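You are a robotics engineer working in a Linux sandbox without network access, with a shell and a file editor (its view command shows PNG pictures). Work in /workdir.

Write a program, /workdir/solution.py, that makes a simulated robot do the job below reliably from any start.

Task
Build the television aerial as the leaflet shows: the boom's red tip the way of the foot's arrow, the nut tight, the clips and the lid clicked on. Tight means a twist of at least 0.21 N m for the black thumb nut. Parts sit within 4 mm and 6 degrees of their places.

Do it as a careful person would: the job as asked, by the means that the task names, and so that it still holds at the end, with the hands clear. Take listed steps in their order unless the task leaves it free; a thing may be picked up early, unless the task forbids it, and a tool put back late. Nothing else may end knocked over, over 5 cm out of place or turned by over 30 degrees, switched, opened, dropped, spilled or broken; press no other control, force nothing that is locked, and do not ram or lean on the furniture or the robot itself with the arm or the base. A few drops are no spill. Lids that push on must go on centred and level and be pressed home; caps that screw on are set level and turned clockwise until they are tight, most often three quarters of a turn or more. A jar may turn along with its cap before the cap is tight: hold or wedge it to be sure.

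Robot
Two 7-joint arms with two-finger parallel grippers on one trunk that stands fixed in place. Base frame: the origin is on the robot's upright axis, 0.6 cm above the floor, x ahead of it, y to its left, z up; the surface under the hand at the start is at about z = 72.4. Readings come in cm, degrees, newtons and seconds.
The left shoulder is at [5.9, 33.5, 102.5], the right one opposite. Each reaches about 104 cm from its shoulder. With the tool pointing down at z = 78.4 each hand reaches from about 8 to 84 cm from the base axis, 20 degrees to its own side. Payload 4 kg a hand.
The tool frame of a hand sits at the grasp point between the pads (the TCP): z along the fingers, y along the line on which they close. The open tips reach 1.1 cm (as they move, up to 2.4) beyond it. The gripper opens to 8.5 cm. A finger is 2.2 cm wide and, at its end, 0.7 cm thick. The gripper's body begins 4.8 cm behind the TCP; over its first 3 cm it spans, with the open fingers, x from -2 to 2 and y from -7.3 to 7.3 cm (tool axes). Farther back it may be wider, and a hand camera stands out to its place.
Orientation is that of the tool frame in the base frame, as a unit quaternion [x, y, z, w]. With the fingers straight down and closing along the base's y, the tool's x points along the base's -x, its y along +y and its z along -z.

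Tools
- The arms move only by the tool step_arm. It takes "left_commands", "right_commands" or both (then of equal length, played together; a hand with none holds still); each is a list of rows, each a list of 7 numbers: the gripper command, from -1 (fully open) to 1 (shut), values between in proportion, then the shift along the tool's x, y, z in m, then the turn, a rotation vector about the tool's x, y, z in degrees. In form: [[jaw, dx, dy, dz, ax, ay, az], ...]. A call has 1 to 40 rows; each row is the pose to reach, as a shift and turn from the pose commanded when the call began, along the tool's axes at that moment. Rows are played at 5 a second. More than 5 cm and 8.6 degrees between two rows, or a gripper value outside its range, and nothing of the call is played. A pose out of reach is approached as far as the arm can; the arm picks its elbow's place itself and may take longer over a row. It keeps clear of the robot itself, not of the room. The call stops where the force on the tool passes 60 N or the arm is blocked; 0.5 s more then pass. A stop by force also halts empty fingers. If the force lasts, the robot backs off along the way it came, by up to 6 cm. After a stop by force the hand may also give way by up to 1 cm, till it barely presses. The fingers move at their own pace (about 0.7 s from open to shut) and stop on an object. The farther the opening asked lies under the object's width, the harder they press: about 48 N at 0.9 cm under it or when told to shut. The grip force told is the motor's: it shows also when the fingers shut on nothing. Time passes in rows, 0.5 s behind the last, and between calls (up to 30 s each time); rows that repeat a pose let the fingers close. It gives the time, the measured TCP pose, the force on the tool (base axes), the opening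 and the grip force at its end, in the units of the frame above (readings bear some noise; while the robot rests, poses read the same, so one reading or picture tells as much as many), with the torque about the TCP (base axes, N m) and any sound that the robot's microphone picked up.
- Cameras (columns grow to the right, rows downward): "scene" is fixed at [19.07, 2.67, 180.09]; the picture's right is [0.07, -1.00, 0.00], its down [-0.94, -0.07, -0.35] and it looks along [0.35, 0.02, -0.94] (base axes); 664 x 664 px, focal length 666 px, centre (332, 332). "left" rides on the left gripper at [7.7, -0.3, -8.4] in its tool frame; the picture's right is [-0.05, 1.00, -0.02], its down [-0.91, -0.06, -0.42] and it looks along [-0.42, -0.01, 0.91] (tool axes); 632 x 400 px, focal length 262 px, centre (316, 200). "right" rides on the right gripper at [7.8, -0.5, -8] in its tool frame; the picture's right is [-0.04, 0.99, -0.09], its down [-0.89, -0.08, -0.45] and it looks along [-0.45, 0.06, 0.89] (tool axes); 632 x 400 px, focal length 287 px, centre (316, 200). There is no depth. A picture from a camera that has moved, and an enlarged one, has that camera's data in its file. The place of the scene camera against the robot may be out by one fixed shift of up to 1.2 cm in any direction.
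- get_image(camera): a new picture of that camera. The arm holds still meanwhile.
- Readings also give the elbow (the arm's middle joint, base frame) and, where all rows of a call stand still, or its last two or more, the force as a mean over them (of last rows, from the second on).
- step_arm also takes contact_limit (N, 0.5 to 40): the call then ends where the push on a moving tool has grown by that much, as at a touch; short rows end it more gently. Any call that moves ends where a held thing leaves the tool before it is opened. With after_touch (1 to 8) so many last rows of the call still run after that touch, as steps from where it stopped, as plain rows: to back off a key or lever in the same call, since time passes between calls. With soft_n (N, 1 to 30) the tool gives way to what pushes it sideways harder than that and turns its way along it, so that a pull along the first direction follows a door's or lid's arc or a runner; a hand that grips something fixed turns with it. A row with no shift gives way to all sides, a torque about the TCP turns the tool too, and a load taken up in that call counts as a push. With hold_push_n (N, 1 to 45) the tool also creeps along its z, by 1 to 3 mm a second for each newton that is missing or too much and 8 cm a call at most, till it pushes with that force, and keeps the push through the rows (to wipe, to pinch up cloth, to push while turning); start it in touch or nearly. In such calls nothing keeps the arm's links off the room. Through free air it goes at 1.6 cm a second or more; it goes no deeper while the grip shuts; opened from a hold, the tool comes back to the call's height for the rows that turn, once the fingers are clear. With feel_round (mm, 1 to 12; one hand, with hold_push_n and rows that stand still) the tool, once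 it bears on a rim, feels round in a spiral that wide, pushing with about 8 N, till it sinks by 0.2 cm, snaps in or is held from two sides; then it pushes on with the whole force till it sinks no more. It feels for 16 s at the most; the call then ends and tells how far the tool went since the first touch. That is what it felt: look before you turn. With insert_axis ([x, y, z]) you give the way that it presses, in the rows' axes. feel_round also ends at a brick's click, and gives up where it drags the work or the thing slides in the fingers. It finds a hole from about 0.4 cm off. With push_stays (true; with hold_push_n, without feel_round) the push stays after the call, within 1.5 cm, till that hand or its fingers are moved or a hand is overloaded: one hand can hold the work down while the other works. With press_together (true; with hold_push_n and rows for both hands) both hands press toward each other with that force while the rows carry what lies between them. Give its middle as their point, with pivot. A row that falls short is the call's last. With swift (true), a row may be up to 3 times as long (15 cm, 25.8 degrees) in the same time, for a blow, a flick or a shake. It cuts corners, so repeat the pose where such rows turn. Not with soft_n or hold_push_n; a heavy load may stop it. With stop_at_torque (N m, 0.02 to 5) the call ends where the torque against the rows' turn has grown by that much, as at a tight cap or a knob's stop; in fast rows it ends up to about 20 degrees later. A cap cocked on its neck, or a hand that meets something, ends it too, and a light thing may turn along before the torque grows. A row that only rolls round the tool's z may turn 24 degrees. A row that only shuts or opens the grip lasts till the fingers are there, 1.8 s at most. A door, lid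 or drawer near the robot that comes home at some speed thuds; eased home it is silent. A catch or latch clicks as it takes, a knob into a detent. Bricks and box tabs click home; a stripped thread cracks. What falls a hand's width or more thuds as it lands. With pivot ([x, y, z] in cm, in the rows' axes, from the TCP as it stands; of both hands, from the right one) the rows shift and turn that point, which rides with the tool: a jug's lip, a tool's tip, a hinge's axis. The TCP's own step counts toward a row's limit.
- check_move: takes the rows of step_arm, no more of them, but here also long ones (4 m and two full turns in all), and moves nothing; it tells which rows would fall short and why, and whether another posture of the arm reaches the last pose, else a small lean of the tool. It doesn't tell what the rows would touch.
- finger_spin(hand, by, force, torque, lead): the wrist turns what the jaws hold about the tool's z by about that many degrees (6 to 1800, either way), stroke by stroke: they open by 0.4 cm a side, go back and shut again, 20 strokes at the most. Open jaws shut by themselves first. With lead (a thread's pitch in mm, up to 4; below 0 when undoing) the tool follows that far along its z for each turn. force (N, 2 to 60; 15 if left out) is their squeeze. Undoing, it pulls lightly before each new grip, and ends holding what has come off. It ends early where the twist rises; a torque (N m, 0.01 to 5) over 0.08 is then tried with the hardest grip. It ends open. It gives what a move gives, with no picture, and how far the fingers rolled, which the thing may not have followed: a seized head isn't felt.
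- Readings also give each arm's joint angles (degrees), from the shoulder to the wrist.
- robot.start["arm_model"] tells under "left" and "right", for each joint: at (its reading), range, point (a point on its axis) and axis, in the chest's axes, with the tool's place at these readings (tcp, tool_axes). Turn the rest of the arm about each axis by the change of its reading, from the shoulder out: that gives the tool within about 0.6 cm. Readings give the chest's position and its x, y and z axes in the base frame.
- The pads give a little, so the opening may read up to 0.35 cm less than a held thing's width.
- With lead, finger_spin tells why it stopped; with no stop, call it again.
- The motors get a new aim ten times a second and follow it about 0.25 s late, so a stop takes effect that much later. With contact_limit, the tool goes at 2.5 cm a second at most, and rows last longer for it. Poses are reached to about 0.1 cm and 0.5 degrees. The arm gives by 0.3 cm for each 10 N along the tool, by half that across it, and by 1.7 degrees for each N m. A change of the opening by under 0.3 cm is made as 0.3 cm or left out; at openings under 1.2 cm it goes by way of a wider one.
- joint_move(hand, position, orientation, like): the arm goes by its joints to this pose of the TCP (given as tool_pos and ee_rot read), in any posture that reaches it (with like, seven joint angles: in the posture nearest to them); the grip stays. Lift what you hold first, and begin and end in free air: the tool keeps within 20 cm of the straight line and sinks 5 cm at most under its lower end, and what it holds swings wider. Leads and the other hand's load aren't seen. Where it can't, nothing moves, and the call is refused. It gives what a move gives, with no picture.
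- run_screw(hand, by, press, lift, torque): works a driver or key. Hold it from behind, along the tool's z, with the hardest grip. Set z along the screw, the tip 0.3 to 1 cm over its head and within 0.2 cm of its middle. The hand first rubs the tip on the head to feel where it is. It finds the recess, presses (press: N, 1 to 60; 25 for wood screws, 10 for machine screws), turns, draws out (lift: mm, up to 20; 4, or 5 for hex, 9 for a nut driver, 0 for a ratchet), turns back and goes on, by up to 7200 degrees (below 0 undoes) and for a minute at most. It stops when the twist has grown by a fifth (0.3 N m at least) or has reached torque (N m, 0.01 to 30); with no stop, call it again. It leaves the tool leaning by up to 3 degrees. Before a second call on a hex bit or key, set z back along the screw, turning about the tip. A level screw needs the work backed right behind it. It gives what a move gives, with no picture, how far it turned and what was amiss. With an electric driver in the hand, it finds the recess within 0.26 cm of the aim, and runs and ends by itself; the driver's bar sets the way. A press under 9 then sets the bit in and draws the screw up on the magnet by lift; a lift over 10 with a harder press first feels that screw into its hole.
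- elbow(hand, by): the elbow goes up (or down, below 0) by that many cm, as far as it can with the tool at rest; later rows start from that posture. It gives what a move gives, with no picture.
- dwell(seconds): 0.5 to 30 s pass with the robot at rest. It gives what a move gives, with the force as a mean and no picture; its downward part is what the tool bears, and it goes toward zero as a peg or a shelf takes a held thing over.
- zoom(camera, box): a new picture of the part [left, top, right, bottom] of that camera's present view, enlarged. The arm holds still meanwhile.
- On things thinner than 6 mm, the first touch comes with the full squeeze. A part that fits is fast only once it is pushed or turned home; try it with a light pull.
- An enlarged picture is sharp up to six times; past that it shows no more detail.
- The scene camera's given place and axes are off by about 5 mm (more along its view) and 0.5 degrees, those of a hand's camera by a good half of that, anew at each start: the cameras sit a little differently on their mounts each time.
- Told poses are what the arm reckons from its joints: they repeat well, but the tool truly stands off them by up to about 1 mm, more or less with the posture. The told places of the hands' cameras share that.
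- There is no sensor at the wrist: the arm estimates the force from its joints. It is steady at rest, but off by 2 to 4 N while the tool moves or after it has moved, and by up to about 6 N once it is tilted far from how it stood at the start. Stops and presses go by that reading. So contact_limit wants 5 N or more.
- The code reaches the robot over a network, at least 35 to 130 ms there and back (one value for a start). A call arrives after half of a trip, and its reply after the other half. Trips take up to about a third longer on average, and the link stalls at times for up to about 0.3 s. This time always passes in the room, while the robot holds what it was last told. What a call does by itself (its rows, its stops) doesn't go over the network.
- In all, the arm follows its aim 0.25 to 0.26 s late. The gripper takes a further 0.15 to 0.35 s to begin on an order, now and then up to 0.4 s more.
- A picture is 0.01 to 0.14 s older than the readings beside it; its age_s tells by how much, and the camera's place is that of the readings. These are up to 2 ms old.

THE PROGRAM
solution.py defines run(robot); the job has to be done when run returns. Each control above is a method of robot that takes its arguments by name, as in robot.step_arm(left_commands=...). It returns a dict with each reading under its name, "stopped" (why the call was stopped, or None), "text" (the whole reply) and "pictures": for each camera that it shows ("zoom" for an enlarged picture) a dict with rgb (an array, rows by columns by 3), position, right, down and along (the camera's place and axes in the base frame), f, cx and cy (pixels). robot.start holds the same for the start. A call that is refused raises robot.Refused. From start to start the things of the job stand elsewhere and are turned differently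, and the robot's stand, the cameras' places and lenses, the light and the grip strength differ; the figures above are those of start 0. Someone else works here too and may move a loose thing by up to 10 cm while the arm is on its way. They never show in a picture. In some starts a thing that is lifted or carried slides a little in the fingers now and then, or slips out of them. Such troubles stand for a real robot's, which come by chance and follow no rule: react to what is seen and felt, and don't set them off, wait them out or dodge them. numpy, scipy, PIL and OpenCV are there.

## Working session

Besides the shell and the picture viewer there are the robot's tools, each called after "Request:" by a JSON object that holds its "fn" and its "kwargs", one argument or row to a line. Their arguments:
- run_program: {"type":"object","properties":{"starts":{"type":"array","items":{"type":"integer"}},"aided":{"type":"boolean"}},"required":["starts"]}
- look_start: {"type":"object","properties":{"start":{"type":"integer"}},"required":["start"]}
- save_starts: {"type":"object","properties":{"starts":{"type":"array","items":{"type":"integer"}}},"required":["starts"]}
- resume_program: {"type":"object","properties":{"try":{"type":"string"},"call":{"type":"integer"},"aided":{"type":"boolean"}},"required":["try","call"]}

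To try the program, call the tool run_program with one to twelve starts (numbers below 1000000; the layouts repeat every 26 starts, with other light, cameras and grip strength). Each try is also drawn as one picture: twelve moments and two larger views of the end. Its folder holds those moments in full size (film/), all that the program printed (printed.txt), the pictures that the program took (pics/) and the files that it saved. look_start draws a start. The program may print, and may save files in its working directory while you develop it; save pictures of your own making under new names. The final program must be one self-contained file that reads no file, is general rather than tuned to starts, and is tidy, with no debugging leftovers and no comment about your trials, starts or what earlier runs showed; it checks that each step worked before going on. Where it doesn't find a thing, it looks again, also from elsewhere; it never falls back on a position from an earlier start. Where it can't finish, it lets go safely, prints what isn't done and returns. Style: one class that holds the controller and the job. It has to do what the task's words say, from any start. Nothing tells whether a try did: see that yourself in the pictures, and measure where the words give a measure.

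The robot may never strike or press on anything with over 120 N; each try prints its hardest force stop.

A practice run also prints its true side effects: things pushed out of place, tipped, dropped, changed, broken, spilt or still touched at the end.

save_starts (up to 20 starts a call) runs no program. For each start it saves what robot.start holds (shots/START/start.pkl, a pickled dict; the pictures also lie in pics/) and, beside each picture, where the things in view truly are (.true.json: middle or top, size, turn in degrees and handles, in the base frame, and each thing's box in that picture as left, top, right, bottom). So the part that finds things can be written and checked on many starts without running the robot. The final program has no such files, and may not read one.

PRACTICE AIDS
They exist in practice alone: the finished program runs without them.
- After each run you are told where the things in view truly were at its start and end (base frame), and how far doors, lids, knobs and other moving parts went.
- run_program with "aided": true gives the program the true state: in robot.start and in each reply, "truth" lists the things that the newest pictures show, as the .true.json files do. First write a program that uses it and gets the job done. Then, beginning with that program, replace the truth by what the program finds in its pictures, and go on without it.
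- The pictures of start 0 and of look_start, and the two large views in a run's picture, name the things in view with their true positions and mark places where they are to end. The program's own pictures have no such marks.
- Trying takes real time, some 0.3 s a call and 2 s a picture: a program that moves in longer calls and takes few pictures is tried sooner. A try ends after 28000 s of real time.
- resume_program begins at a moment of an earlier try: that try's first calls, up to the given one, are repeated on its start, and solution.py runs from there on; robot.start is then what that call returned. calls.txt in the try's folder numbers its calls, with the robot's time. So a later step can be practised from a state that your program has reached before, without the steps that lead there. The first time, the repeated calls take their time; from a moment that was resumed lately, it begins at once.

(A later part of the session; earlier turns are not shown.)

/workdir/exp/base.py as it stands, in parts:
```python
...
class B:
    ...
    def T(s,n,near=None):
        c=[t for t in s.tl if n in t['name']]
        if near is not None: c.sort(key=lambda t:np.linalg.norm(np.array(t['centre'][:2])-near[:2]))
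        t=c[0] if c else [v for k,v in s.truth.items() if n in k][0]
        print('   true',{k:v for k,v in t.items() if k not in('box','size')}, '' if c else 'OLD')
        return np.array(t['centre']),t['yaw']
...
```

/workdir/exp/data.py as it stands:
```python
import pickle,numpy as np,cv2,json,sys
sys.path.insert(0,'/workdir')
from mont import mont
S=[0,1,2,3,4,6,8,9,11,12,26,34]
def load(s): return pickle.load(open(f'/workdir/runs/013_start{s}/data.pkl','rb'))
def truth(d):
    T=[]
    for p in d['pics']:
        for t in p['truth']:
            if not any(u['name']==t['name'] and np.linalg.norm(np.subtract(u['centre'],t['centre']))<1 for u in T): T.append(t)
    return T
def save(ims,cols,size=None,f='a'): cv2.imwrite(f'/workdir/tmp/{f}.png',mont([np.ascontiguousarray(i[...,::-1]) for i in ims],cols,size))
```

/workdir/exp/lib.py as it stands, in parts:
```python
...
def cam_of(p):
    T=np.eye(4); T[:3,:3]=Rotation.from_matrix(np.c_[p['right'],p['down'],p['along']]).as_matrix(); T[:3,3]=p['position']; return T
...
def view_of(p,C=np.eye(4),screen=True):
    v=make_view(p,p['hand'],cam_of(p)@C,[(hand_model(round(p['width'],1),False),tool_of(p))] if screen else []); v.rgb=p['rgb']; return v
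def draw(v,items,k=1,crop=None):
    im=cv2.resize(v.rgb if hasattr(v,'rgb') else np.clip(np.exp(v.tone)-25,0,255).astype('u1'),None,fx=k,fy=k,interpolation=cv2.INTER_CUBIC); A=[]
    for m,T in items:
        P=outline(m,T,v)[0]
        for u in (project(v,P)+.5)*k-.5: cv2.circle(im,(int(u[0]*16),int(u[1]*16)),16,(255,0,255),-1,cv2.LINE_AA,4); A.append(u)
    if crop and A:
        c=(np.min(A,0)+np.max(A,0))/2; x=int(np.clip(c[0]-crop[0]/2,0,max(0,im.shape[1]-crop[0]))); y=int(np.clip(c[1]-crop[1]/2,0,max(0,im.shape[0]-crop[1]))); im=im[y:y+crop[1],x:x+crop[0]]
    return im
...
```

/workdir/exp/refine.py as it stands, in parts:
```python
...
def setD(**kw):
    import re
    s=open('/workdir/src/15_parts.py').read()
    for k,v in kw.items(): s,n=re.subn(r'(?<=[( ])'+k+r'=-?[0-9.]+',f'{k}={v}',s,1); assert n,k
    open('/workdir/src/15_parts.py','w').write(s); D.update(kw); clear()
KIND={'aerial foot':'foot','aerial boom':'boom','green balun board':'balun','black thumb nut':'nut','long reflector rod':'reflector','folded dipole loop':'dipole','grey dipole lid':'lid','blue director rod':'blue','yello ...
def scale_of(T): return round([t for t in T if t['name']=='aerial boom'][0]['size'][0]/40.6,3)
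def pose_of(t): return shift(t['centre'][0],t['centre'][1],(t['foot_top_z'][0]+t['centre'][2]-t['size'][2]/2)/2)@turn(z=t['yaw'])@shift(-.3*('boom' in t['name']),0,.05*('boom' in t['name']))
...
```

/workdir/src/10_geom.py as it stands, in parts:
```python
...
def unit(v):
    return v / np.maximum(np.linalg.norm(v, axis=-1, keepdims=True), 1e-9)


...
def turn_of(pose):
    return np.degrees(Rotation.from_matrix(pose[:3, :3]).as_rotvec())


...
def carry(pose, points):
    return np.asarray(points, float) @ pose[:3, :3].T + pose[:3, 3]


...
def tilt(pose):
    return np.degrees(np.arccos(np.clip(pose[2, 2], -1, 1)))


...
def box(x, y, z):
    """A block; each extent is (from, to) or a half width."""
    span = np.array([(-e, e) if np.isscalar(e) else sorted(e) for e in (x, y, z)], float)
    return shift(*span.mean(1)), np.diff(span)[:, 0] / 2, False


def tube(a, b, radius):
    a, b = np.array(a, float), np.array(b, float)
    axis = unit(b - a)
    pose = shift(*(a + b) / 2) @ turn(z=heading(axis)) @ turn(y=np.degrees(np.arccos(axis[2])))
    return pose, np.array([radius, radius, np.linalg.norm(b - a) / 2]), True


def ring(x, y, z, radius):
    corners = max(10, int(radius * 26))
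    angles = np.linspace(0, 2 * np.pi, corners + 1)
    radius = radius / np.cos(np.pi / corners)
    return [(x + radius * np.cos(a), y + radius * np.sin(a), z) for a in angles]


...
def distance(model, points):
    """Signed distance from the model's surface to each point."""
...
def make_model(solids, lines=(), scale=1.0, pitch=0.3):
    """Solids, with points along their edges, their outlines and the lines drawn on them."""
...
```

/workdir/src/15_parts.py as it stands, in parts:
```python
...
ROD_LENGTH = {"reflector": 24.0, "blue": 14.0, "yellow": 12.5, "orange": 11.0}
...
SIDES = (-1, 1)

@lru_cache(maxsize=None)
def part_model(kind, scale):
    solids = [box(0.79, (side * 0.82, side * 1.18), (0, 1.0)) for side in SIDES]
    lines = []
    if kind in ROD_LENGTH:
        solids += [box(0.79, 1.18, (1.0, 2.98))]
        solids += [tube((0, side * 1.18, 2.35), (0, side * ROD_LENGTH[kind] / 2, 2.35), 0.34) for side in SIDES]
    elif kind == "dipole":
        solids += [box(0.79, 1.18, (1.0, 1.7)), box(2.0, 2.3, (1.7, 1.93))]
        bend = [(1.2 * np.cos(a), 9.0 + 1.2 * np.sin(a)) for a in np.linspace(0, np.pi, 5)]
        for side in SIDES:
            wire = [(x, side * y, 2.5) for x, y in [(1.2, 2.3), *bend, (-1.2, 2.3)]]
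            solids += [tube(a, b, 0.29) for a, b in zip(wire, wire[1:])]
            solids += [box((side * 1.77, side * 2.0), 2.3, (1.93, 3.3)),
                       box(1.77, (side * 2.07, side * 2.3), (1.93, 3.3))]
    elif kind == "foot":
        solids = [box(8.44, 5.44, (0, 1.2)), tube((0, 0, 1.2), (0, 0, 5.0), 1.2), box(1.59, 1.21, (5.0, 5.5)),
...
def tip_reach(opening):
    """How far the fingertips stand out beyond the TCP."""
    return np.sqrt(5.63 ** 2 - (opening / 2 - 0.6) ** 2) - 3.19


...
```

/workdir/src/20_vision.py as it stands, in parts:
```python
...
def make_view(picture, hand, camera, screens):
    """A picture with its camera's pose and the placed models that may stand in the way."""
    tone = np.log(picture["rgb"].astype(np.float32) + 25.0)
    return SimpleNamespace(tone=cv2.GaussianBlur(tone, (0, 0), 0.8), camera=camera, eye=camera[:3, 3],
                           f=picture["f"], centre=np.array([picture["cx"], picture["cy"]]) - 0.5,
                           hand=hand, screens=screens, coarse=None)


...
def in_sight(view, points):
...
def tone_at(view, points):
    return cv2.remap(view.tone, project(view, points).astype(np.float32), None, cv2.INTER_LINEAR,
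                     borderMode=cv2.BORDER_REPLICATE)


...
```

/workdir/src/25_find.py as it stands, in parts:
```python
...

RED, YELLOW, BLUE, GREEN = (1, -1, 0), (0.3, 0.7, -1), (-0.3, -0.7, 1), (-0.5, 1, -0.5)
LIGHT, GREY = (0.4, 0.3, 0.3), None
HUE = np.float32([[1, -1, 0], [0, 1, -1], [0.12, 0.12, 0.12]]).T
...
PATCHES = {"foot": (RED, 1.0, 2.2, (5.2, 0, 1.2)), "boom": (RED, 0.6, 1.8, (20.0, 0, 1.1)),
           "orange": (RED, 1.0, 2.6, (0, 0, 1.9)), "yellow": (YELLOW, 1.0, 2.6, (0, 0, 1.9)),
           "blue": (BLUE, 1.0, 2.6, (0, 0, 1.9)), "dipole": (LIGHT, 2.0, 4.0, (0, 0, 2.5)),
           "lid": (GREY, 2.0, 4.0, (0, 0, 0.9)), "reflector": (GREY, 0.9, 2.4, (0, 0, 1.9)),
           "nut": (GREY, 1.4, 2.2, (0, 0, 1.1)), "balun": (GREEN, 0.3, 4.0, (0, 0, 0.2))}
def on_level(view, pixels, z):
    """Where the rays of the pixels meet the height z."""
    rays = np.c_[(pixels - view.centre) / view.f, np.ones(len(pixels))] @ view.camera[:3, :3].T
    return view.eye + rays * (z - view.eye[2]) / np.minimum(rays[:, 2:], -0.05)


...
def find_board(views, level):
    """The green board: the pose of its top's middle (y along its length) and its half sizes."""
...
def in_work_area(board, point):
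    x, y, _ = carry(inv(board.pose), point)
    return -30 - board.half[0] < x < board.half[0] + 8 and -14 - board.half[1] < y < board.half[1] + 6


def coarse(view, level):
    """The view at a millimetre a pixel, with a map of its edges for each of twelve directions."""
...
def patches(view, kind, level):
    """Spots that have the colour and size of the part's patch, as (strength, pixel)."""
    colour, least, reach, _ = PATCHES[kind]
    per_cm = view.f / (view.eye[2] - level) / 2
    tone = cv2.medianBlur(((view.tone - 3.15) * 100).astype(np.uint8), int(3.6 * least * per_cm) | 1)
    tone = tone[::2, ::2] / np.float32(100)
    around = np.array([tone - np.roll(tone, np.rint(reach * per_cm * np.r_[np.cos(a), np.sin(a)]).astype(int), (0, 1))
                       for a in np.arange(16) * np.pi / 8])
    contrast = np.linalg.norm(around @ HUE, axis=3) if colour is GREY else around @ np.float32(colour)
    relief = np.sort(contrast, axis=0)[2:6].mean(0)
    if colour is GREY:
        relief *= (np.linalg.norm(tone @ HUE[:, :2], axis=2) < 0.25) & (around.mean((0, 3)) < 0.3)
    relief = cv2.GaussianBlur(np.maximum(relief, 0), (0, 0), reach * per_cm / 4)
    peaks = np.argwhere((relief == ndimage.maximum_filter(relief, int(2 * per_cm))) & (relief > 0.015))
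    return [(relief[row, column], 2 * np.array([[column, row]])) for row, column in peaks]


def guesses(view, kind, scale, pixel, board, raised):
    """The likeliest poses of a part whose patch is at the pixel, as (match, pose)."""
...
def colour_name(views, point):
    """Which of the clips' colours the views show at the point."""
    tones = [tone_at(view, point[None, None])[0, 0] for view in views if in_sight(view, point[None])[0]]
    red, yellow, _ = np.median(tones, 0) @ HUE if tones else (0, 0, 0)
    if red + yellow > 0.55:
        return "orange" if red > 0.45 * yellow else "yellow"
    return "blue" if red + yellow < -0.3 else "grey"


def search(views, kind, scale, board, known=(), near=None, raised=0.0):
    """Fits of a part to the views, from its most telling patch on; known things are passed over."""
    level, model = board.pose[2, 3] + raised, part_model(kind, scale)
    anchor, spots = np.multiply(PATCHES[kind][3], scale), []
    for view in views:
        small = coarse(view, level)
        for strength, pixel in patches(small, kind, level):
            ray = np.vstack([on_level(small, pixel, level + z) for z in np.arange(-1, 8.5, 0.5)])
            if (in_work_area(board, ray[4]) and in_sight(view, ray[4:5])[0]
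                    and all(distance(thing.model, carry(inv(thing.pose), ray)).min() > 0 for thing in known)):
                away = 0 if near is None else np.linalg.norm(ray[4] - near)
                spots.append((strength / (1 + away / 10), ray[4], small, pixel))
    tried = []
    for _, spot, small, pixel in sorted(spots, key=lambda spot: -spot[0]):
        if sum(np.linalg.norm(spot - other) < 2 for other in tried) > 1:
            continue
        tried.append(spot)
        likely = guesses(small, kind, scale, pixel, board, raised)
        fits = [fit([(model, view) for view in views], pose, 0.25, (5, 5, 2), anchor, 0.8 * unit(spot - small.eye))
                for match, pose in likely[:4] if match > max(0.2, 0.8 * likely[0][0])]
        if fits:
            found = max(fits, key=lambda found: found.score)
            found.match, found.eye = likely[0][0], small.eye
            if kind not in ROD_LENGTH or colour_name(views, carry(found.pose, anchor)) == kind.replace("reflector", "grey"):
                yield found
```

View /workdir/tmp/a.png

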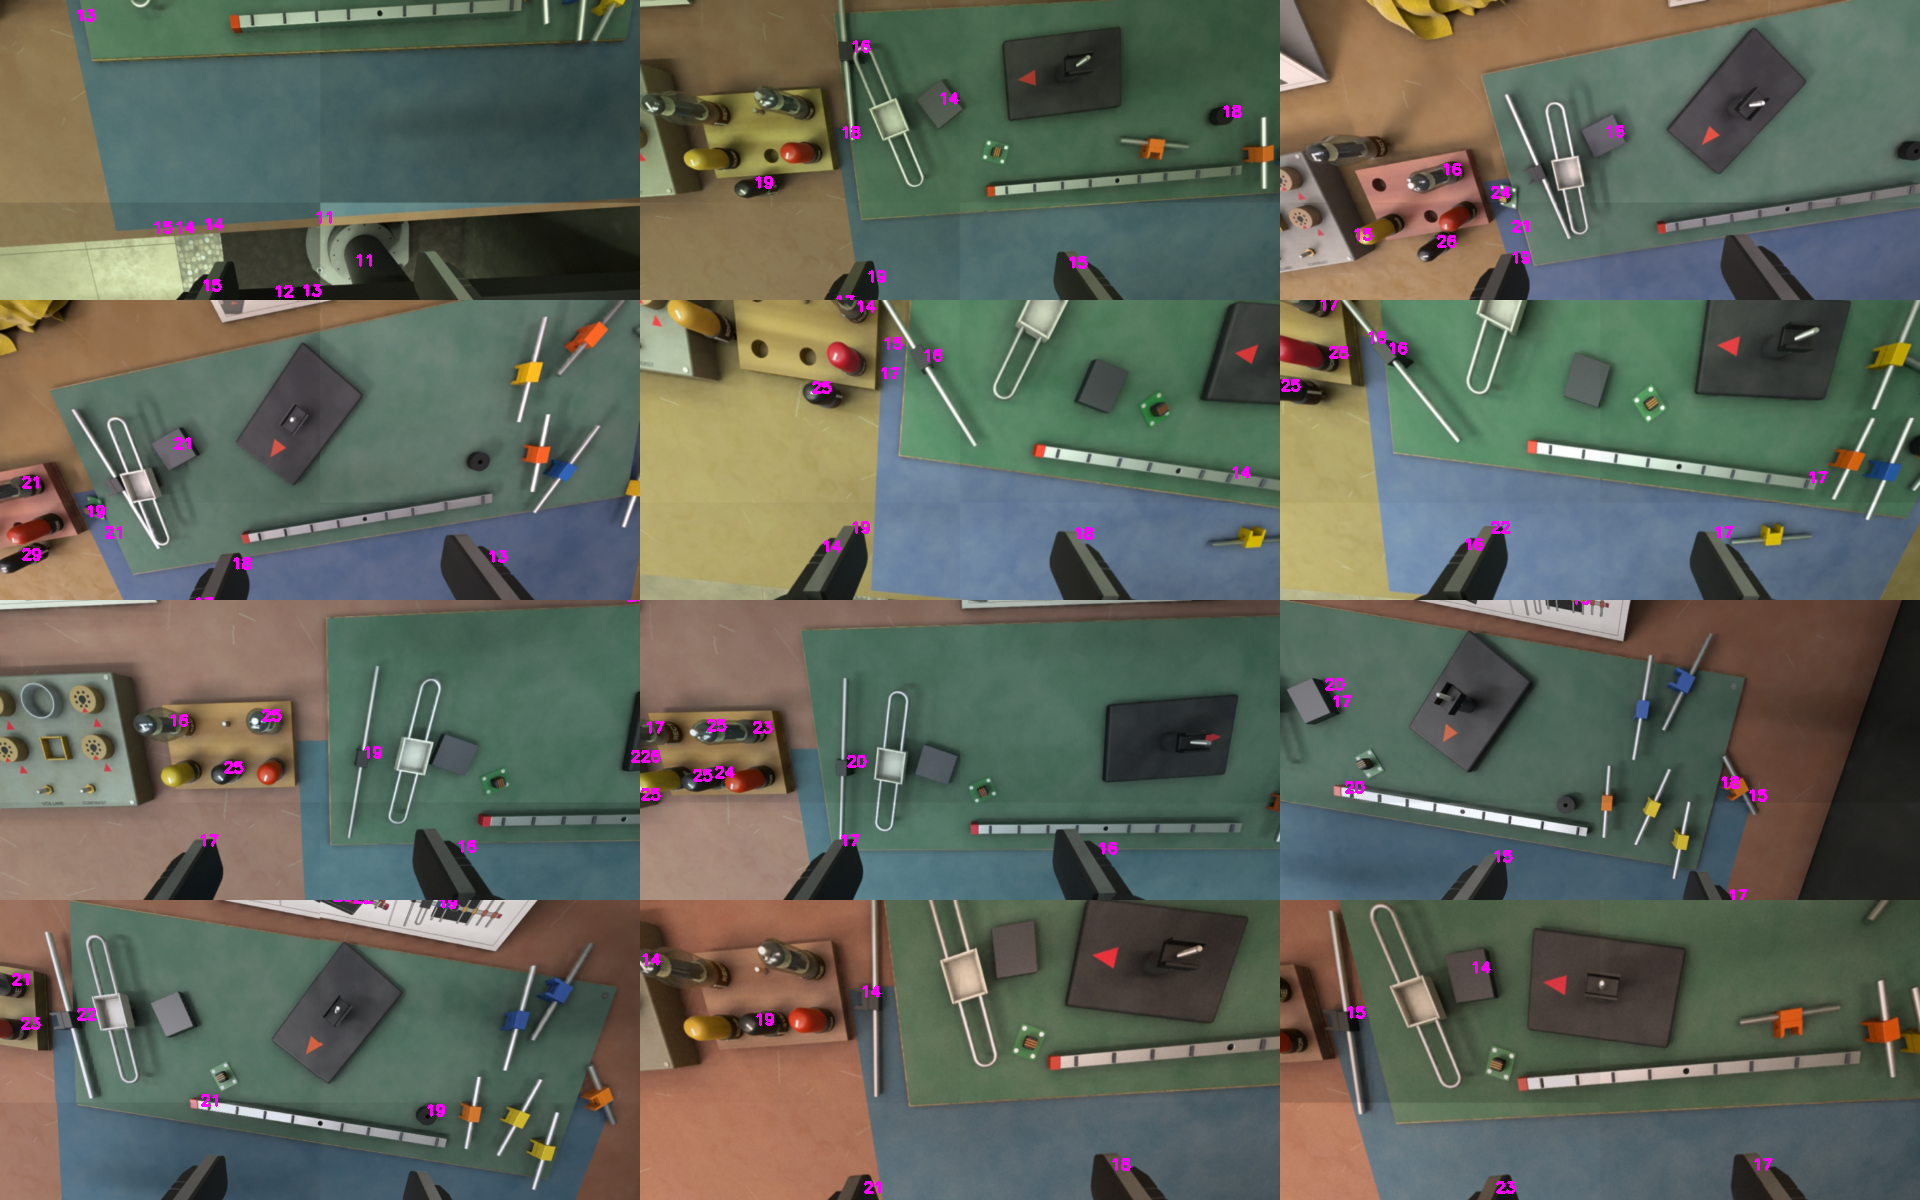

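```bash
cd /workdir && python - <<'E'
s=open('src/25_find.py').read()
s=s.replace('''RED, YELLOW, BLUE, GREEN = (1, -1, 0), (0.3, 0.7, -1), (-0.3, -0.7, 1), (-0.5, 1, -0.5)
LIGHT, GREY = (0.4, 0.3, 0.3), None''','''RED, ORANGE, YELLOW, BLUE = (1, -1.8, 0.8), (1, -1, 0), (0.3, 0.7, -1), (-0.3, -0.7, 1)
GREEN, LIGHT, GREY = (-0.5, 1, -0.5), (0.4, 0.3, 0.3), None''').replace('"orange": (RED','"orange": (ORANGE')
s=s.replace("relief *= (np.linalg.norm(tone @ HUE[:, :2], axis=2) < 0.25) & (around.mean((0, 3)) < 0.3)","relief *= np.clip(1.5 - np.linalg.norm(tone @ HUE[:, :2], axis=2) / 0.2, 0, 1) * (around.mean((0, 3)) < 0.3)")
s=s.replace("-30 - board.half[0] < x","-24 - board.half[0] < x")
a=s.index('def search')
s=s[:a]+'''def leads(views, kind, scale, board, known=(), near=None, raised=0.0):
    """Rough sightings of a part as (guesses, view): the clear ones first, then the best of the rest."""
    level, spots = board.pose[2, 3] + raised, []
    for view in views:
        small = coarse(view, level)
        for strength, pixel in patches(small, kind, level):
            ray = np.vstack([on_level(small, pixel, level + z) for z in np.arange(-1, 8.5, 0.25)])
            spot = ray[8]
            if (in_work_area(board, spot) and in_sight(view, spot[None])[0]
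                    and all(distance(thing.model, carry(inv(thing.pose), ray)).min() > -0.4 for thing in known)):
                away = 0 if near is None else np.linalg.norm(spot - near)
                spots.append((strength / (1 + away / 10), spot, small, pixel))
    tried, faint = [], []
    for _, spot, small, pixel in sorted(spots, key=lambda spot: -spot[0]):
        if len(tried) < 40 and sum(np.linalg.norm(spot - other) < 2 for other in tried) < 3:
            tried.append(spot)
            likely = guesses(small, kind, scale, pixel, board, raised)
            if likely[0][0] > 0.6:
                yield likely, small
            else:
                faint.append((likely, small))
    yield from sorted(faint, key=lambda lead: -lead[0][0][0])[:5]


def search(views, kind, scale, board, known=(), near=None, raised=0.0):
    """The best fit of a part to the views that is none of the known things, or None."""
    model, anchor = part_model(kind, scale), np.multiply(PATCHES[kind][3], scale)
    best, best_merit = None, 1.08
    for likely, small in leads(views, kind, scale, board, known, near, raised):
        for match, pose in likely[:4]:
            if match < 0.8 * likely[0][0]:
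                break
            found = fit([(model, view) for view in views], pose, 0.25, (6, 6, 2), anchor,
                        0.8 * unit(carry(pose, anchor) - small.eye))
            colour = colour_name(views, carry(found.pose, anchor))
            if (match + found.score > best_merit and (kind not in ROD_LENGTH or colour == kind)
                    and all(gap(model, found.pose, thing.model, thing.pose) > -0.45 for thing in known)):
                best, best_merit = found, match + found.score
        if best_merit > 1.3:
            break
    return best


'''
s=s.replace('else "grey"','else "reflector"').replace("Which of the clips' colours the views show at the point.","The kind of rod whose clip has the colour that the views show at the point.")
open('src/25_find.py','w').write(s)
E
cd exp; cat > t8.py <<'E'
from refine import *
CAL=pickle.load(open('cal.pkl','rb'))
def centre(k,sc,P):
    m=part_model(k,sc); return carry(P,(m.points.min(0)+m.points.max(0))/2)
for s in map(int,sys.argv[1:]):
    d=load(s); T=truth(d); sc=scale_of(T)
    V=[view_of(p,CAL[s,p['hand']]) for p in d['pics'] if p['tag']=='survey']
    t0=time.time(); t=[t for t in T if 'work board' in t['name']][0]; b=find_board(V,t['foot_top_z'][1])
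    out=[f"{s}"]
    known=[]
    for k in ('foot','boom','yellow','yellow','orange','orange','blue','blue','dipole','lid','reflector','nut','balun'):
        o=k[:3]; f=search(V,k,sc,b,known)
        if f:
            c=centre(k,sc,f.pose); t=min([t for t in T if KIND.get(t['name'])==k],key=lambda t:np.linalg.norm(t['centre']-c)); e=np.linalg.norm(t['centre']-c)
            ok=e<.4 and abs(t['tilt']-tilt(f.pose))<8
            o+=' %.0f'%(f.score*100)+('' if ok else f" XX {c-t['centre']} {t['tilt']} {tilt(f.pose):.0f} {t['centre']}")
            known.append(SimpleNamespace(model=part_model(k,sc),pose=f.pose))
        else: o+=' NONE'
        out.append(o)
    print('|'.join(out),'%.0fs'%(time.time()-t0),flush=True)
E
export OMP_NUM_THREADS=1 OPENBLAS_NUM_THREADS=1; python t8.py 0 1 2 3 4 6 & python t8.py 8 9 11 12 26 34; wait
```

```text
0|foo 76|boo 84|yel 81|yel 73|ora 80|ora 76|blu 74|blu 77|dip 68|lid 85|ref 86|nut 88|bal 77 16s
8|foo 82|boo 86 XX [0.   0.07 0.08] 0 9 [53.5, 15.7, 75.0]|yel 83|yel 79|ora 77|ora 83|blu 80|blu 81|dip 65|lid 90|ref 76|nut 93|bal 73 16s
9|foo 81|boo 86|yel 79|yel 82|ora 78|ora 73|blu 78|blu 76|dip 74|lid 91|ref 72|nut 87|bal 86 14s
1|foo 83|boo 88|yel 74|yel 78|ora 79|ora 76|blu 78|blu 85|dip 66|lid 91|ref 72|nut 89|bal 80 17s
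11|foo 78|boo 91 XX [-0.06  0.01  0.11] 0 10 [56.1, 5.2, 74.6]|yel 80|yel 84|ora 79|ora 70|blu 74|blu 79|dip 71|lid 88|ref 77|nut NONE|bal 81 15s
2|foo 82|boo 92|yel 73|yel 78|ora 82|ora 86|blu 75|blu 81|dip 72|lid 90|ref 76|nut 90|bal 78 20s
12|foo 84|boo 86|yel 88|yel 84|ora 84|ora 85|blu 87|blu 83|dip 68|lid 91|ref 83|nut 88|bal 83 16s
3|foo 82|boo 89|yel 83|yel 83|ora 82|ora 80|blu 84|blu 78|dip 75|lid 91|ref 78|nut 91|bal 81 20s
26|foo 86|boo 89|yel 80|yel 87|ora 90|ora 80|blu 76|blu 71|dip 72|lid 88|ref 90|nut 94|bal 85 17s
4|foo 84|boo 92 XX [-0.07  0.07  0.01] 0 9 [56.9, 13.1, 75.8]|yel 76|yel 78|ora 81|ora 88|blu 77|blu 80|dip 71|lid 87|ref 80|nut 89|bal 80 15s
34|foo 74|boo 77|yel 69|yel 66|ora 62 XX [ 0.01 -0.14 -0.59] 0 0 [60.9, -12.5, 75.6]|ora NONE|blu 68|blu 68|dip 64|lid 91|ref 74|nut 69|bal 74 22s
6|foo 85|boo 93 XX [-0.1   0.09 -0.01] 0 8 [59.5, 5.5, 75.6]|yel 74|yel NONE|ora 76|ora 78|blu 73|blu NONE|dip 68|lid 89|ref 88|nut 83|bal 84 26s
```

```bash
cd /workdir/exp; cat > v2.py <<'E'
from refine import *
CAL=pickle.load(open('cal.pkl','rb'))
ims=[]
H={}
for s in S:
    d=load(s); T=truth(d); sc=scale_of(T)
    V=[view_of(p,CAL[s,p['hand']]) for p in d['pics'] if p['tag']=='survey']
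    for t in T:
        k=KIND.get(t['name'])
        if k in ROD_LENGTH:
            p=np.array(t['centre'])+[0,0,.5]
            H.setdefault(k,[]).extend([(*(tone_at(v,p[None,None])[0,0]@HUE)[:2],s) for v in V if in_sight(v,p[None])[0]])
    if s in(34,11): ims+=[V[1].rgb[:520,100:1000],V[2].rgb[:520,364:]]
save(ims,2)
for k,h in H.items():
    h=np.array(h); print(k,'sum',np.percentile(h[:,0]+h[:,1],(0,5,50,95,100)),'ratio',np.percentile(np.degrees(np.arctan2(h[:,0],h[:,1])),(0,5,50,95,100)))
print([np.round(h,2) for h in H['orange'] if h[2]==34])
E
python v2.py
```

```text
reflector sum [-0.1  -0.07  0.06  0.17  0.2 ] ratio [-111.06  -92.59   36.18  122.44  124.58]
blue sum [-1.16 -1.09 -0.83 -0.51 -0.4 ] ratio [-158.63 -148.05 -132.85 -124.77 -121.93]
yellow sum [0.91 0.98 1.33 1.89 2.07] ratio [ 1.69  2.05  8.8  15.39 17.09]
orange sum [0.74 0.87 1.24 1.64 1.72] ratio [27.17 32.16 45.3  62.91 68.34]
[array([ 0.58,  0.29, 34.  ]), array([ 0.7 ,  0.44, 34.  ]), array([ 0.71,  0.65, 34.  ])]
```

View /workdir/tmp/a.png

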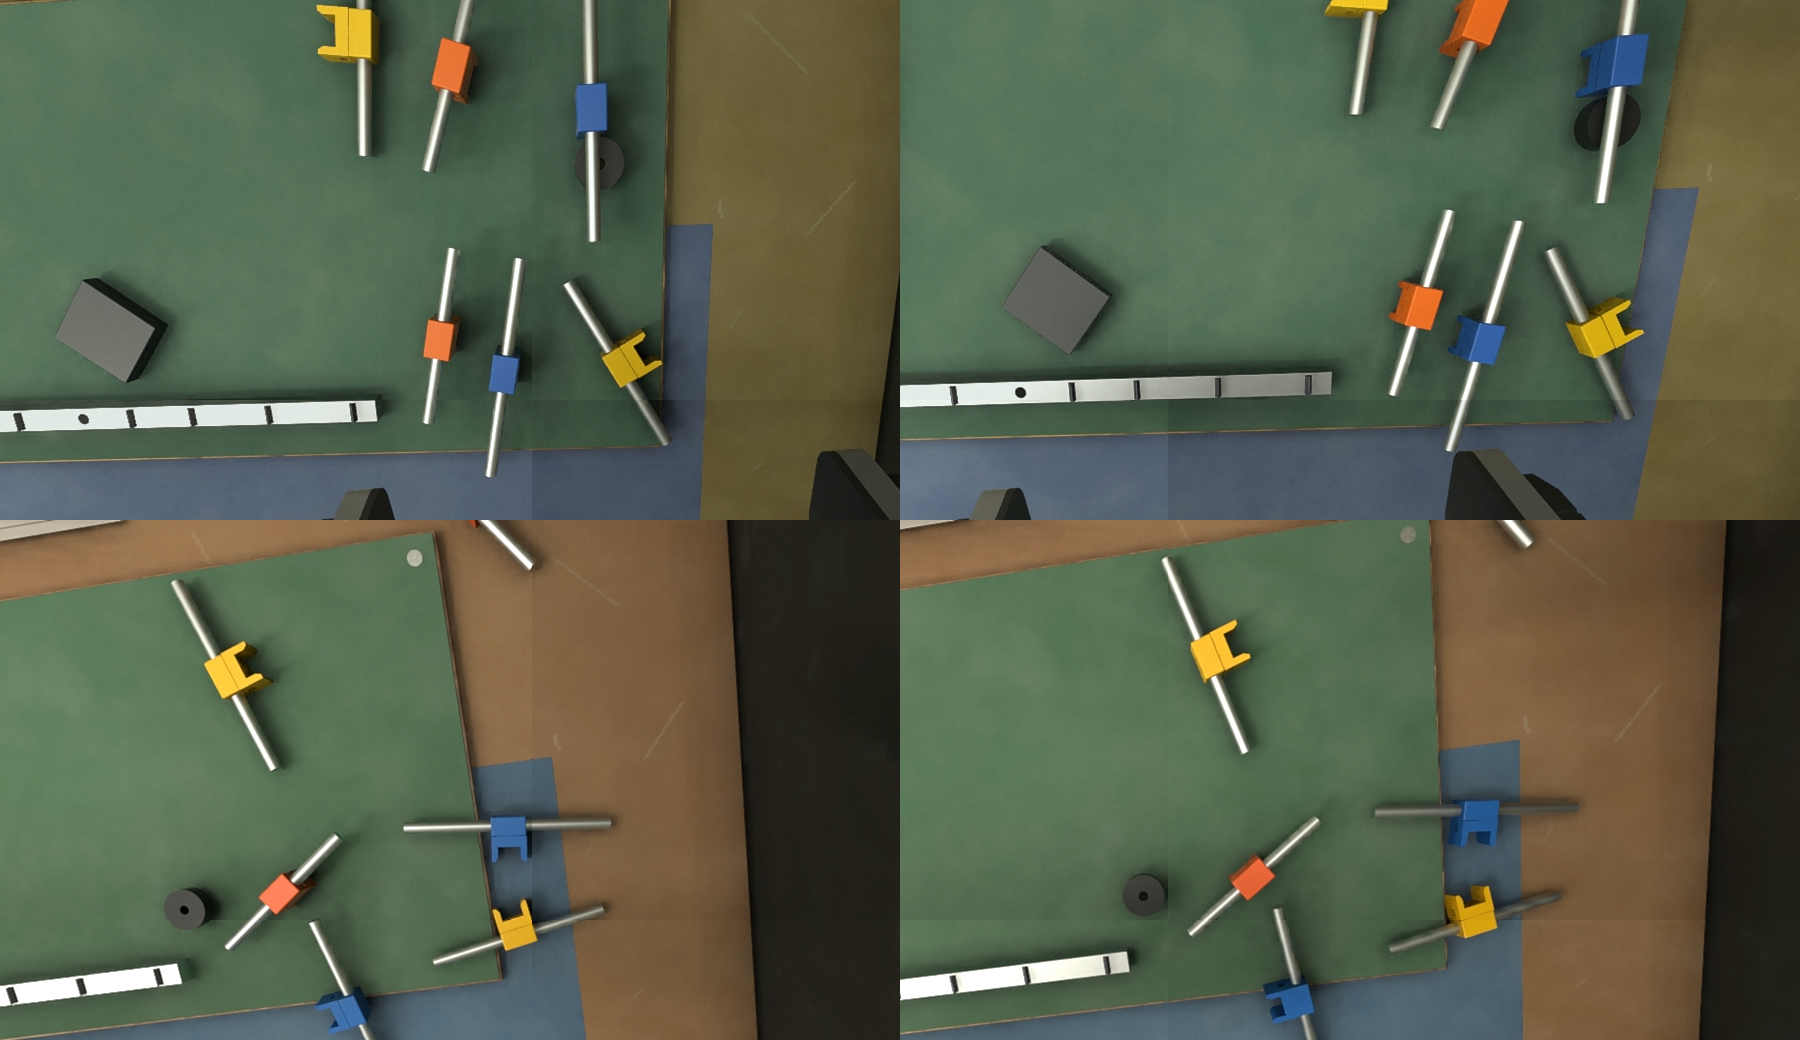

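```bash
cd /workdir/exp; cat > t9.py <<'E'
from refine import *
CAL=pickle.load(open('cal.pkl','rb'))
def join(items):
    ms=[m for m,_ in items]
    return SimpleNamespace(frames=np.vstack([T@m.frames for m,T in items]),halves=np.vstack([m.halves for m in ms]),tubes=np.concatenate([m.tubes for m in ms]),points=np.vstack([carry(T,m.points) for m,T in items]),tangents=np.vstack([m.tangents@T[:3,:3].T for m,T in items]),radii=np.concatenate([m.radii for m in ms]))
A=[]
for s in S:
    d=load(s); T=truth(d); sc=scale_of(T)
    W=join([(part_model(KIND[t['name']],sc),pose_of(t)) for t in T if t['name'] in KIND and t['tilt']<1 and 'boom' not in t['name']])
    o=[]
    for i,p in enumerate([p for p in d['pics'] if p['tag']=='survey']):
        if i in(2,5):
            v=view_of(p,CAL[s,p['hand']]); r=fit([(W,v)],np.eye(4),.3,(.01,.01,.3),pivot=on_level(v,v.centre[None],75)[0]); pv=on_level(v,v.centre[None],75)[0]
            e=np.r_[carry(r.pose,pv)-pv,turn_of(r.pose)[2]]; A.append(e); C=CAL[s,p['hand']]
            o.append(f"{e} {r.score:.2f} C {turn_of(C)} f {p['f']/2:.0f}")
    print(s,*o)
print(np.mean(A[::2],0),np.std(A[::2],0),np.mean(A[1::2],0),np.std(A[1::2],0))
E
python t9.py
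```

```text
0 [0.19 0.13 0.11 0.03] 0.75 C [-0.02 -0.11 -0.21] f 287 [ 0.03  0.05 -0.04 -0.03] 0.82 C [0.21 0.21 0.15] f 262
1 [-0.07 -0.07 -0.06 -0.03] 0.82 C [-0.04 -0.07  0.09] f 312 [ 0.03 -0.04  0.02  0.08] 0.77 C [ 0.12 -0.13  0.29] f 277
2 [ 0.03 -0.16  0.03 -0.01] 0.85 C [-0.19 -0.12  0.02] f 262 [-0.09  0.1   0.01 -0.13] 0.84 C [ 0.26 -0.05 -0.26] f 254
3 [-0.05 -0.06  0.03 -0.  ] 0.83 C [ 0.2  -0.04 -0.02] f 280 [-0.04  0.02 -0.01  0.09] 0.84 C [ 0.02 -0.23  0.02] f 260
4 [ 0.04  0.17  0.07 -0.02] 0.83 C [0.01 0.14 0.43] f 253 [ 0.08  0.08 -0.14  0.08] 0.81 C [ 0.22 -0.15 -0.02] f 280
6 [ 0.    0.12 -0.    0.1 ] 0.81 C [ 0.11 -0.08  0.11] f 310 [ 0.07  0.14 -0.05  0.03] 0.80 C [ 0.14 -0.06  0.09] f 295
8 [ 0.08  0.19  0.08 -0.05] 0.81 C [ 0.01  0.14 -0.14] f 253 [ 0.05  0.06 -0.1   0.03] 0.82 C [0.14 0.08 0.03] f 285
9 [-0.05 -0.01 -0.07 -0.07] 0.86 C [-0.1   0.03  0.04] f 288 [ 0.01  0.1  -0.11 -0.05] 0.81 C [-0.04  0.12  0.11] f 260
11 [0.13 0.07 0.04 0.22] 0.82 C [ 0.1  -0.01 -0.32] f 296 [ 0.06 -0.11  0.01  0.08] 0.82 C [ 0.24 -0.14 -0.  ] f 283
12 [-0.14  0.05  0.02  0.1 ] 0.86 C [ 0.22  0.1  -0.07] f 254 [-0.05  0.01 -0.02  0.13] 0.78 C [ 0.2  -0.19 -0.15] f 313
26 [-0.02  0.03 -0.02  0.12] 0.81 C [-0.07 -0.14  0.01] f 286 [ 0.02  0.04 -0.05  0.01] 0.82 C [0.01 0.25 0.22] f 299
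34 [-0.17  0.02 -0.05  0.01] 0.81 C [-0.02 -0.1   0.  ] f 292 [ 0.06  0.19 -0.02  0.12] 0.82 C [-0.07 -0.13 -0.09] f 296
[-0.    0.04  0.01  0.03] [0.1  0.1  0.06 0.08] [ 0.02  0.05 -0.04  0.04] [0.05 0.08 0.05 0.07]
```

```bash
cd /workdir; python - <<'E'
import pickle
d=pickle.load(open('shots/11/start.pkl','rb'))
print({k:v for k,v in d.items() if k not in('pictures','text','arm_model')})
for h in ('left','right'): print(h,d['arm_model'][h])
d=pickle.load(open('runs/014_start4/data.pkl','rb'))
import numpy as np
for p in d['pics'][3::4]:
    h=p['hand']; R=p['pose'][1]; print(h,p['pose'][0].round(),round(np.degrees(np.arctan2(R[1,0],R[0,0]))),p['state'][h+'_joint angles'],p['state'][h+'_elbow'])
print({k:v for k,v in p.items() if k not in('rgb','truth','state','pose')})
E
```

```text
{'stopped': None, 'time': 0.0, 'left_tool_pos': [52.74, 13.15, 102.99], 'left_ee_rot': [0.0, 1.0, 0.0, 0.0], 'left_contact_force': [0.0, 0.0, 0.0], 'left_torque': [0.0, 0.0, 0.0], 'left_width': 8.51, 'left_grasp_force': 0.0, 'left_joint angles': [3.9, 32.1, -34.2, 71.3, 17.6, 81.6, 143.6], 'left_elbow': [28.1, 32.19, 138.31], 'right_tool_pos': [47.71, -25.98, 107.97], 'right_ee_rot': [0.0, 1.0, 0.0, 0.0], 'right_contact_force': [0.0, 0.0, 0.0], 'right_torque': [0.0, 0.0, 0.0], 'right_width': 8.51, 'right_grasp_force': 0.1, 'right_joint angles': [-26.7, 23.6, -55.1, 80.9, 19.3, 85.4, 152.3], 'right_elbow': [20.31, -41.09, 141.2], 'chest position': [0.0, -0.01, 102.47], 'chest axes': [[1.0, -0.0001, 0.0], [0.0001, 1.0, 0.0], [0.0, 0.0, 1.0]]}
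left {'at': [3.88, 32.11, -34.16, 71.31, 17.56, 81.63, 143.57], 'range': [[-175.0, 175.0], [-126.0, 126.0], [-175.0, 175.0], [2.0, 145.0], [-175.0, 175.0], [-117.0, 117.0], [-175.0, 175.0]], 'point': [[6.0, 33.0, -12.84], [6.04, 33.54, 0.0], [17.24, 33.42, 17.82], [28.05, 32.15, 35.83], [44.31, 19.41, 33.0], [52.74, 13.18, 31.46], [52.74, 13.16, 14.71]], 'axis': [[0.0, 0.0, -1.0], [0.0676, 0.9977, 0.0], [0.5303, -0.0359, 0.8471], [0.5305, 0.7934, -0.2985], [0.7964, -0.5871, -0.1452], [0.5934, 0.8049, 0.0], [0.0004, -0.0003, -1.0]], 'slides': [False, False, False, False, False, False, False], 'tcp': [52.74, 13.16, 0.51], 'tool_axes': [[-1.0, -0.0005, -0.0004], [-0.0005, 1.0, -0.0003], [0.0004, -0.0003, -1.0]]}
right {'at': [-26.73, 23.61, -55.15, 80.88, 19.25, 85.39, 152.35], 'range': [[-175.0, 175.0], [-126.0, 126.0], [-175.0, 175.0], [2.0, 145.0], [-175.0, 175.0], [-117.0, 117.0], [-175.0, 175.0]], 'point': [[6.0, -33.0, -12.84], [5.76, -33.48, 0.0], [13.0, -37.84, 19.28], [20.26, -41.09, 38.76], [38.4, -30.91, 37.29], [47.74, -25.99, 36.44], [47.73, -25.98, 19.69]], 'axis': [[0.0, 0.0, 1.0], [0.4498, 0.8931, 0.0], [-0.3577, 0.1801, -0.9163], [-0.4145, 0.8486, 0.3287], [-0.8829, -0.4625, 0.0807], [-0.464, 0.8858, 0.0], [0.0003, 0.0001, 1.0]], 'slides': [False, False, False, False, False, False, False], 'tcp': [47.73, -25.98, 5.49], 'tool_axes': [[-1.0, 0.0001, 0.0003], [0.0001, 1.0, -0.0001], [-0.0003, -0.0001, -1.0]]}
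right [ 66. -27.  84.] 0 [6.1, 44.3, -1.1, 81.7, 3.1, 44.1, -8.7] [35.2, -30.4, 132.6]
right [ 66. -27.  83.] 148 [-8.1, 41.6, -23.8, 99.6, 51.9, 23.7, 98.3] [33.39, -37.5, 134.09]
right [ 61. -15.  85.] 91 [-2.1, 41.5, -28.0, 94.6, 24.7, 32.0, 54.1] [33.61, -34.58, 134.2]
right [ 60. -21.  85.] 0 [12.8, 37.7, -0.3, 92.4, 3.2, 40.1, -14.8] [31.19, -27.8, 135.79]
right [ 59. -22.  85.] 148 [-1.6, 35.3, -23.7, 109.1, 58.3, 23.2, 83.2] [30.12, -34.3, 137.0]
left [40. 10. 86.] -90 [6.1, 34.3, -40.5, 107.8, 28.9, 48.6, 28.6] [29.31, 31.21, 137.52]
left [66. 20. 90.] -91 [-14.8, 45.6, -43.1, 81.2, 32.4, 48.0, 56.9] [34.59, 41.3, 132.19]
left [55. 13. 84.] 0 [16.5, 37.0, -12.8, 97.0, 19.6, 39.4, -40.6] [30.29, 26.41, 136.22]
left [54. 14. 84.] -147 [3.4, 37.7, -36.5, 112.3, 73.9, 34.8, 57.1] [31.4, 32.1, 136.01]
{'position': array([45.19, 10.  , 89.11]), 'right': array([-0.4527,  0.8685, -0.2022]), 'down': array([0.5366, 0.4464, 0.716 ]), 'along': array([ 0.7121,  0.2156, -0.6681]), 'f': 358.0, 'cx': 314.7, 'cy': 237.7, 'age_s': 0.044, 'hand': 'left', 'width': 8.5, 'tag': 'aerial boom'}
```

View /workdir/runs/014_start4/film.png

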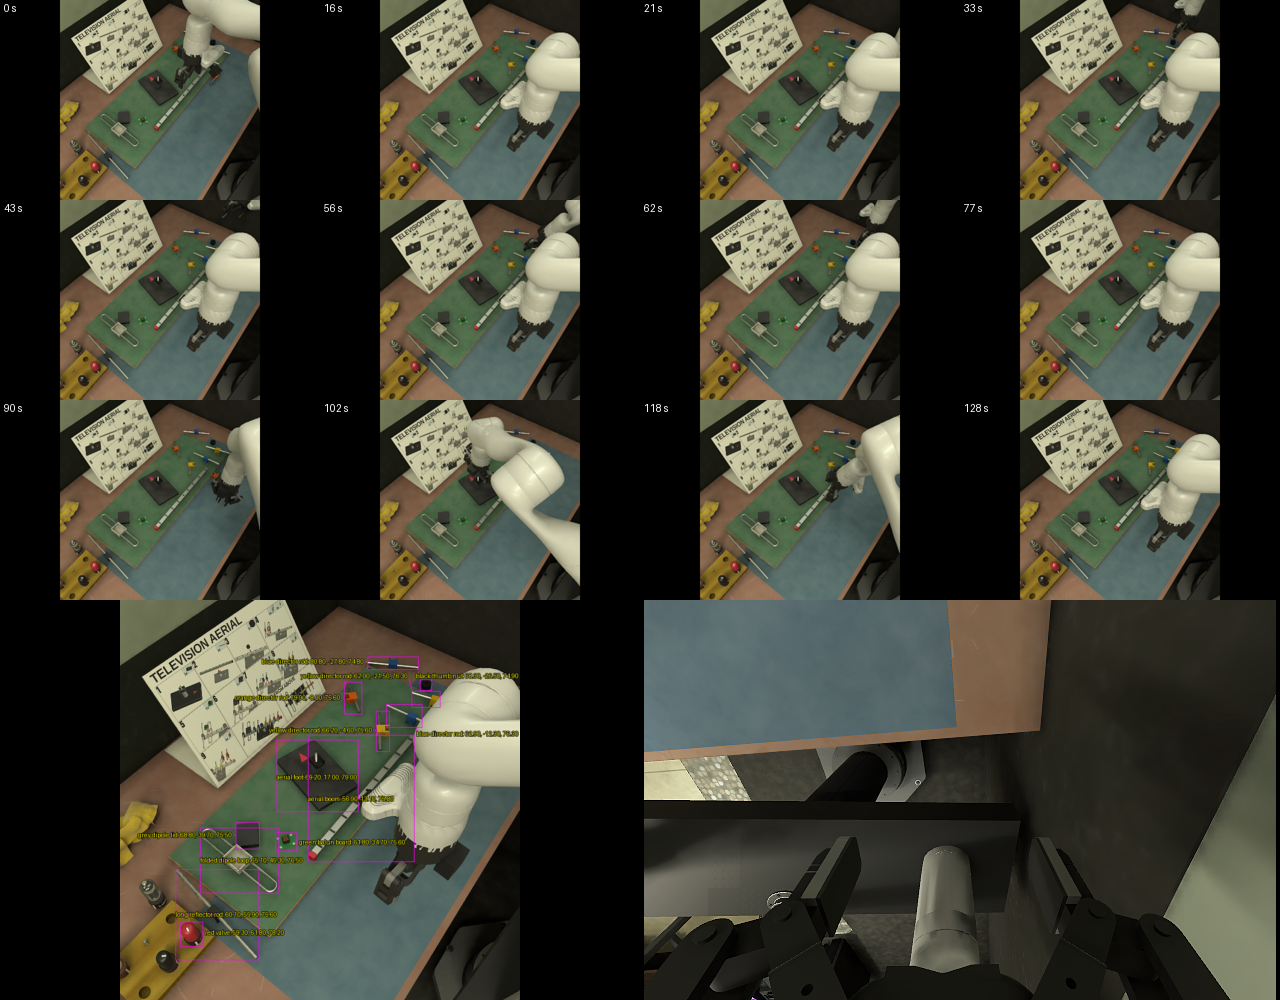

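```bash
cd /workdir && python - <<'E'
s=open('src/15_parts.py').read()
a=s.index('@lru_cache(maxsize=None)\ndef hand_model')
s=s[:a]+'''@lru_cache(maxsize=None)
def hand_model(opening, whole=True):
    """The gripper; whole, also its camera and the wrist."""
    half, tip = opening / 2, tip_reach(opening)
    solids = [box(1.95, 6.3 + half / 4, (-9.5, -4.8)), box(3.8, 4.3, (-16, -7.5))]
    for side in SIDES:
        solids += [box(1.1, (side * half, side * (half + 0.7)), (tip - 3.75, tip)),
                   box(0.75, (side * half, side * (half + 1.4)), (tip - 3.75, tip - 0.45)),
                   box(1.95, (side * half, side * (half + 3.3)), (-4.8, tip - 3.75))]
    if whole:
        solids += [box((3.8, 11.0), 2.5, (-16, -7.5)), box((-11, -4), 3.5, (-23, -17)),
                   tube((0, 0, -16), (0, 0, -23), 5.5), tube((0, 0, -23), (0, 0, -39), 7.5)]
    return make_model(solids, pitch=0.5)


'''
open('src/15_parts.py','w').write(s)
s=open('src/10_geom.py').read()
s=s.replace("corners = max(10, int(radius * 26))","corners = int(np.clip(radius * 26, 10, 36))")
open('src/10_geom.py','w').write(s)
E
cd exp; cat > v3.py <<'E'
from lib import *
ims=[]
for s in range(13):
    d=pickle.load(open(f'../shots/{s}/start.pkl','rb')); p=d['pictures']['scene']; v=make_view(p,'scene',cam_of(p),[]); v.rgb=(255*(p['rgb']/255)**.7).astype('u1')
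    for h in('left','right'):
        T=np.eye(4); T[:3,3]=d[h+'_tool_pos']; T[:3,:3]=Rotation.from_quat(d[h+'_ee_rot']).as_matrix()
        e=unit(v.eye-carry(T,[0,0,-12]))
        if in_sight(v,carry(T,[[0,0,2],[0,0,-22],[10,0,-10],[-10,0,-20]])).all(): ims.append((e[2],draw(v,[(hand_model(8.5),T)],2.2,(470,520))))
ims.sort(key=lambda a:a[0]); print([round(a[0],2) for a in ims])
save([i[1] for i in ims[:8]],4)
E
python v3.py
```

```text
[np.float64(0.12), np.float64(0.15), np.float64(0.16), np.float64(0.38), np.float64(0.41), np.float64(0.5), np.float64(0.53), np.float64(0.55), np.float64(0.63), np.float64(0.66), np.float64(0.69), np.float64(0.7), np.float64(0.82), np.float64(0.85), np.float64(0.88), np.float64(0.88)]
```

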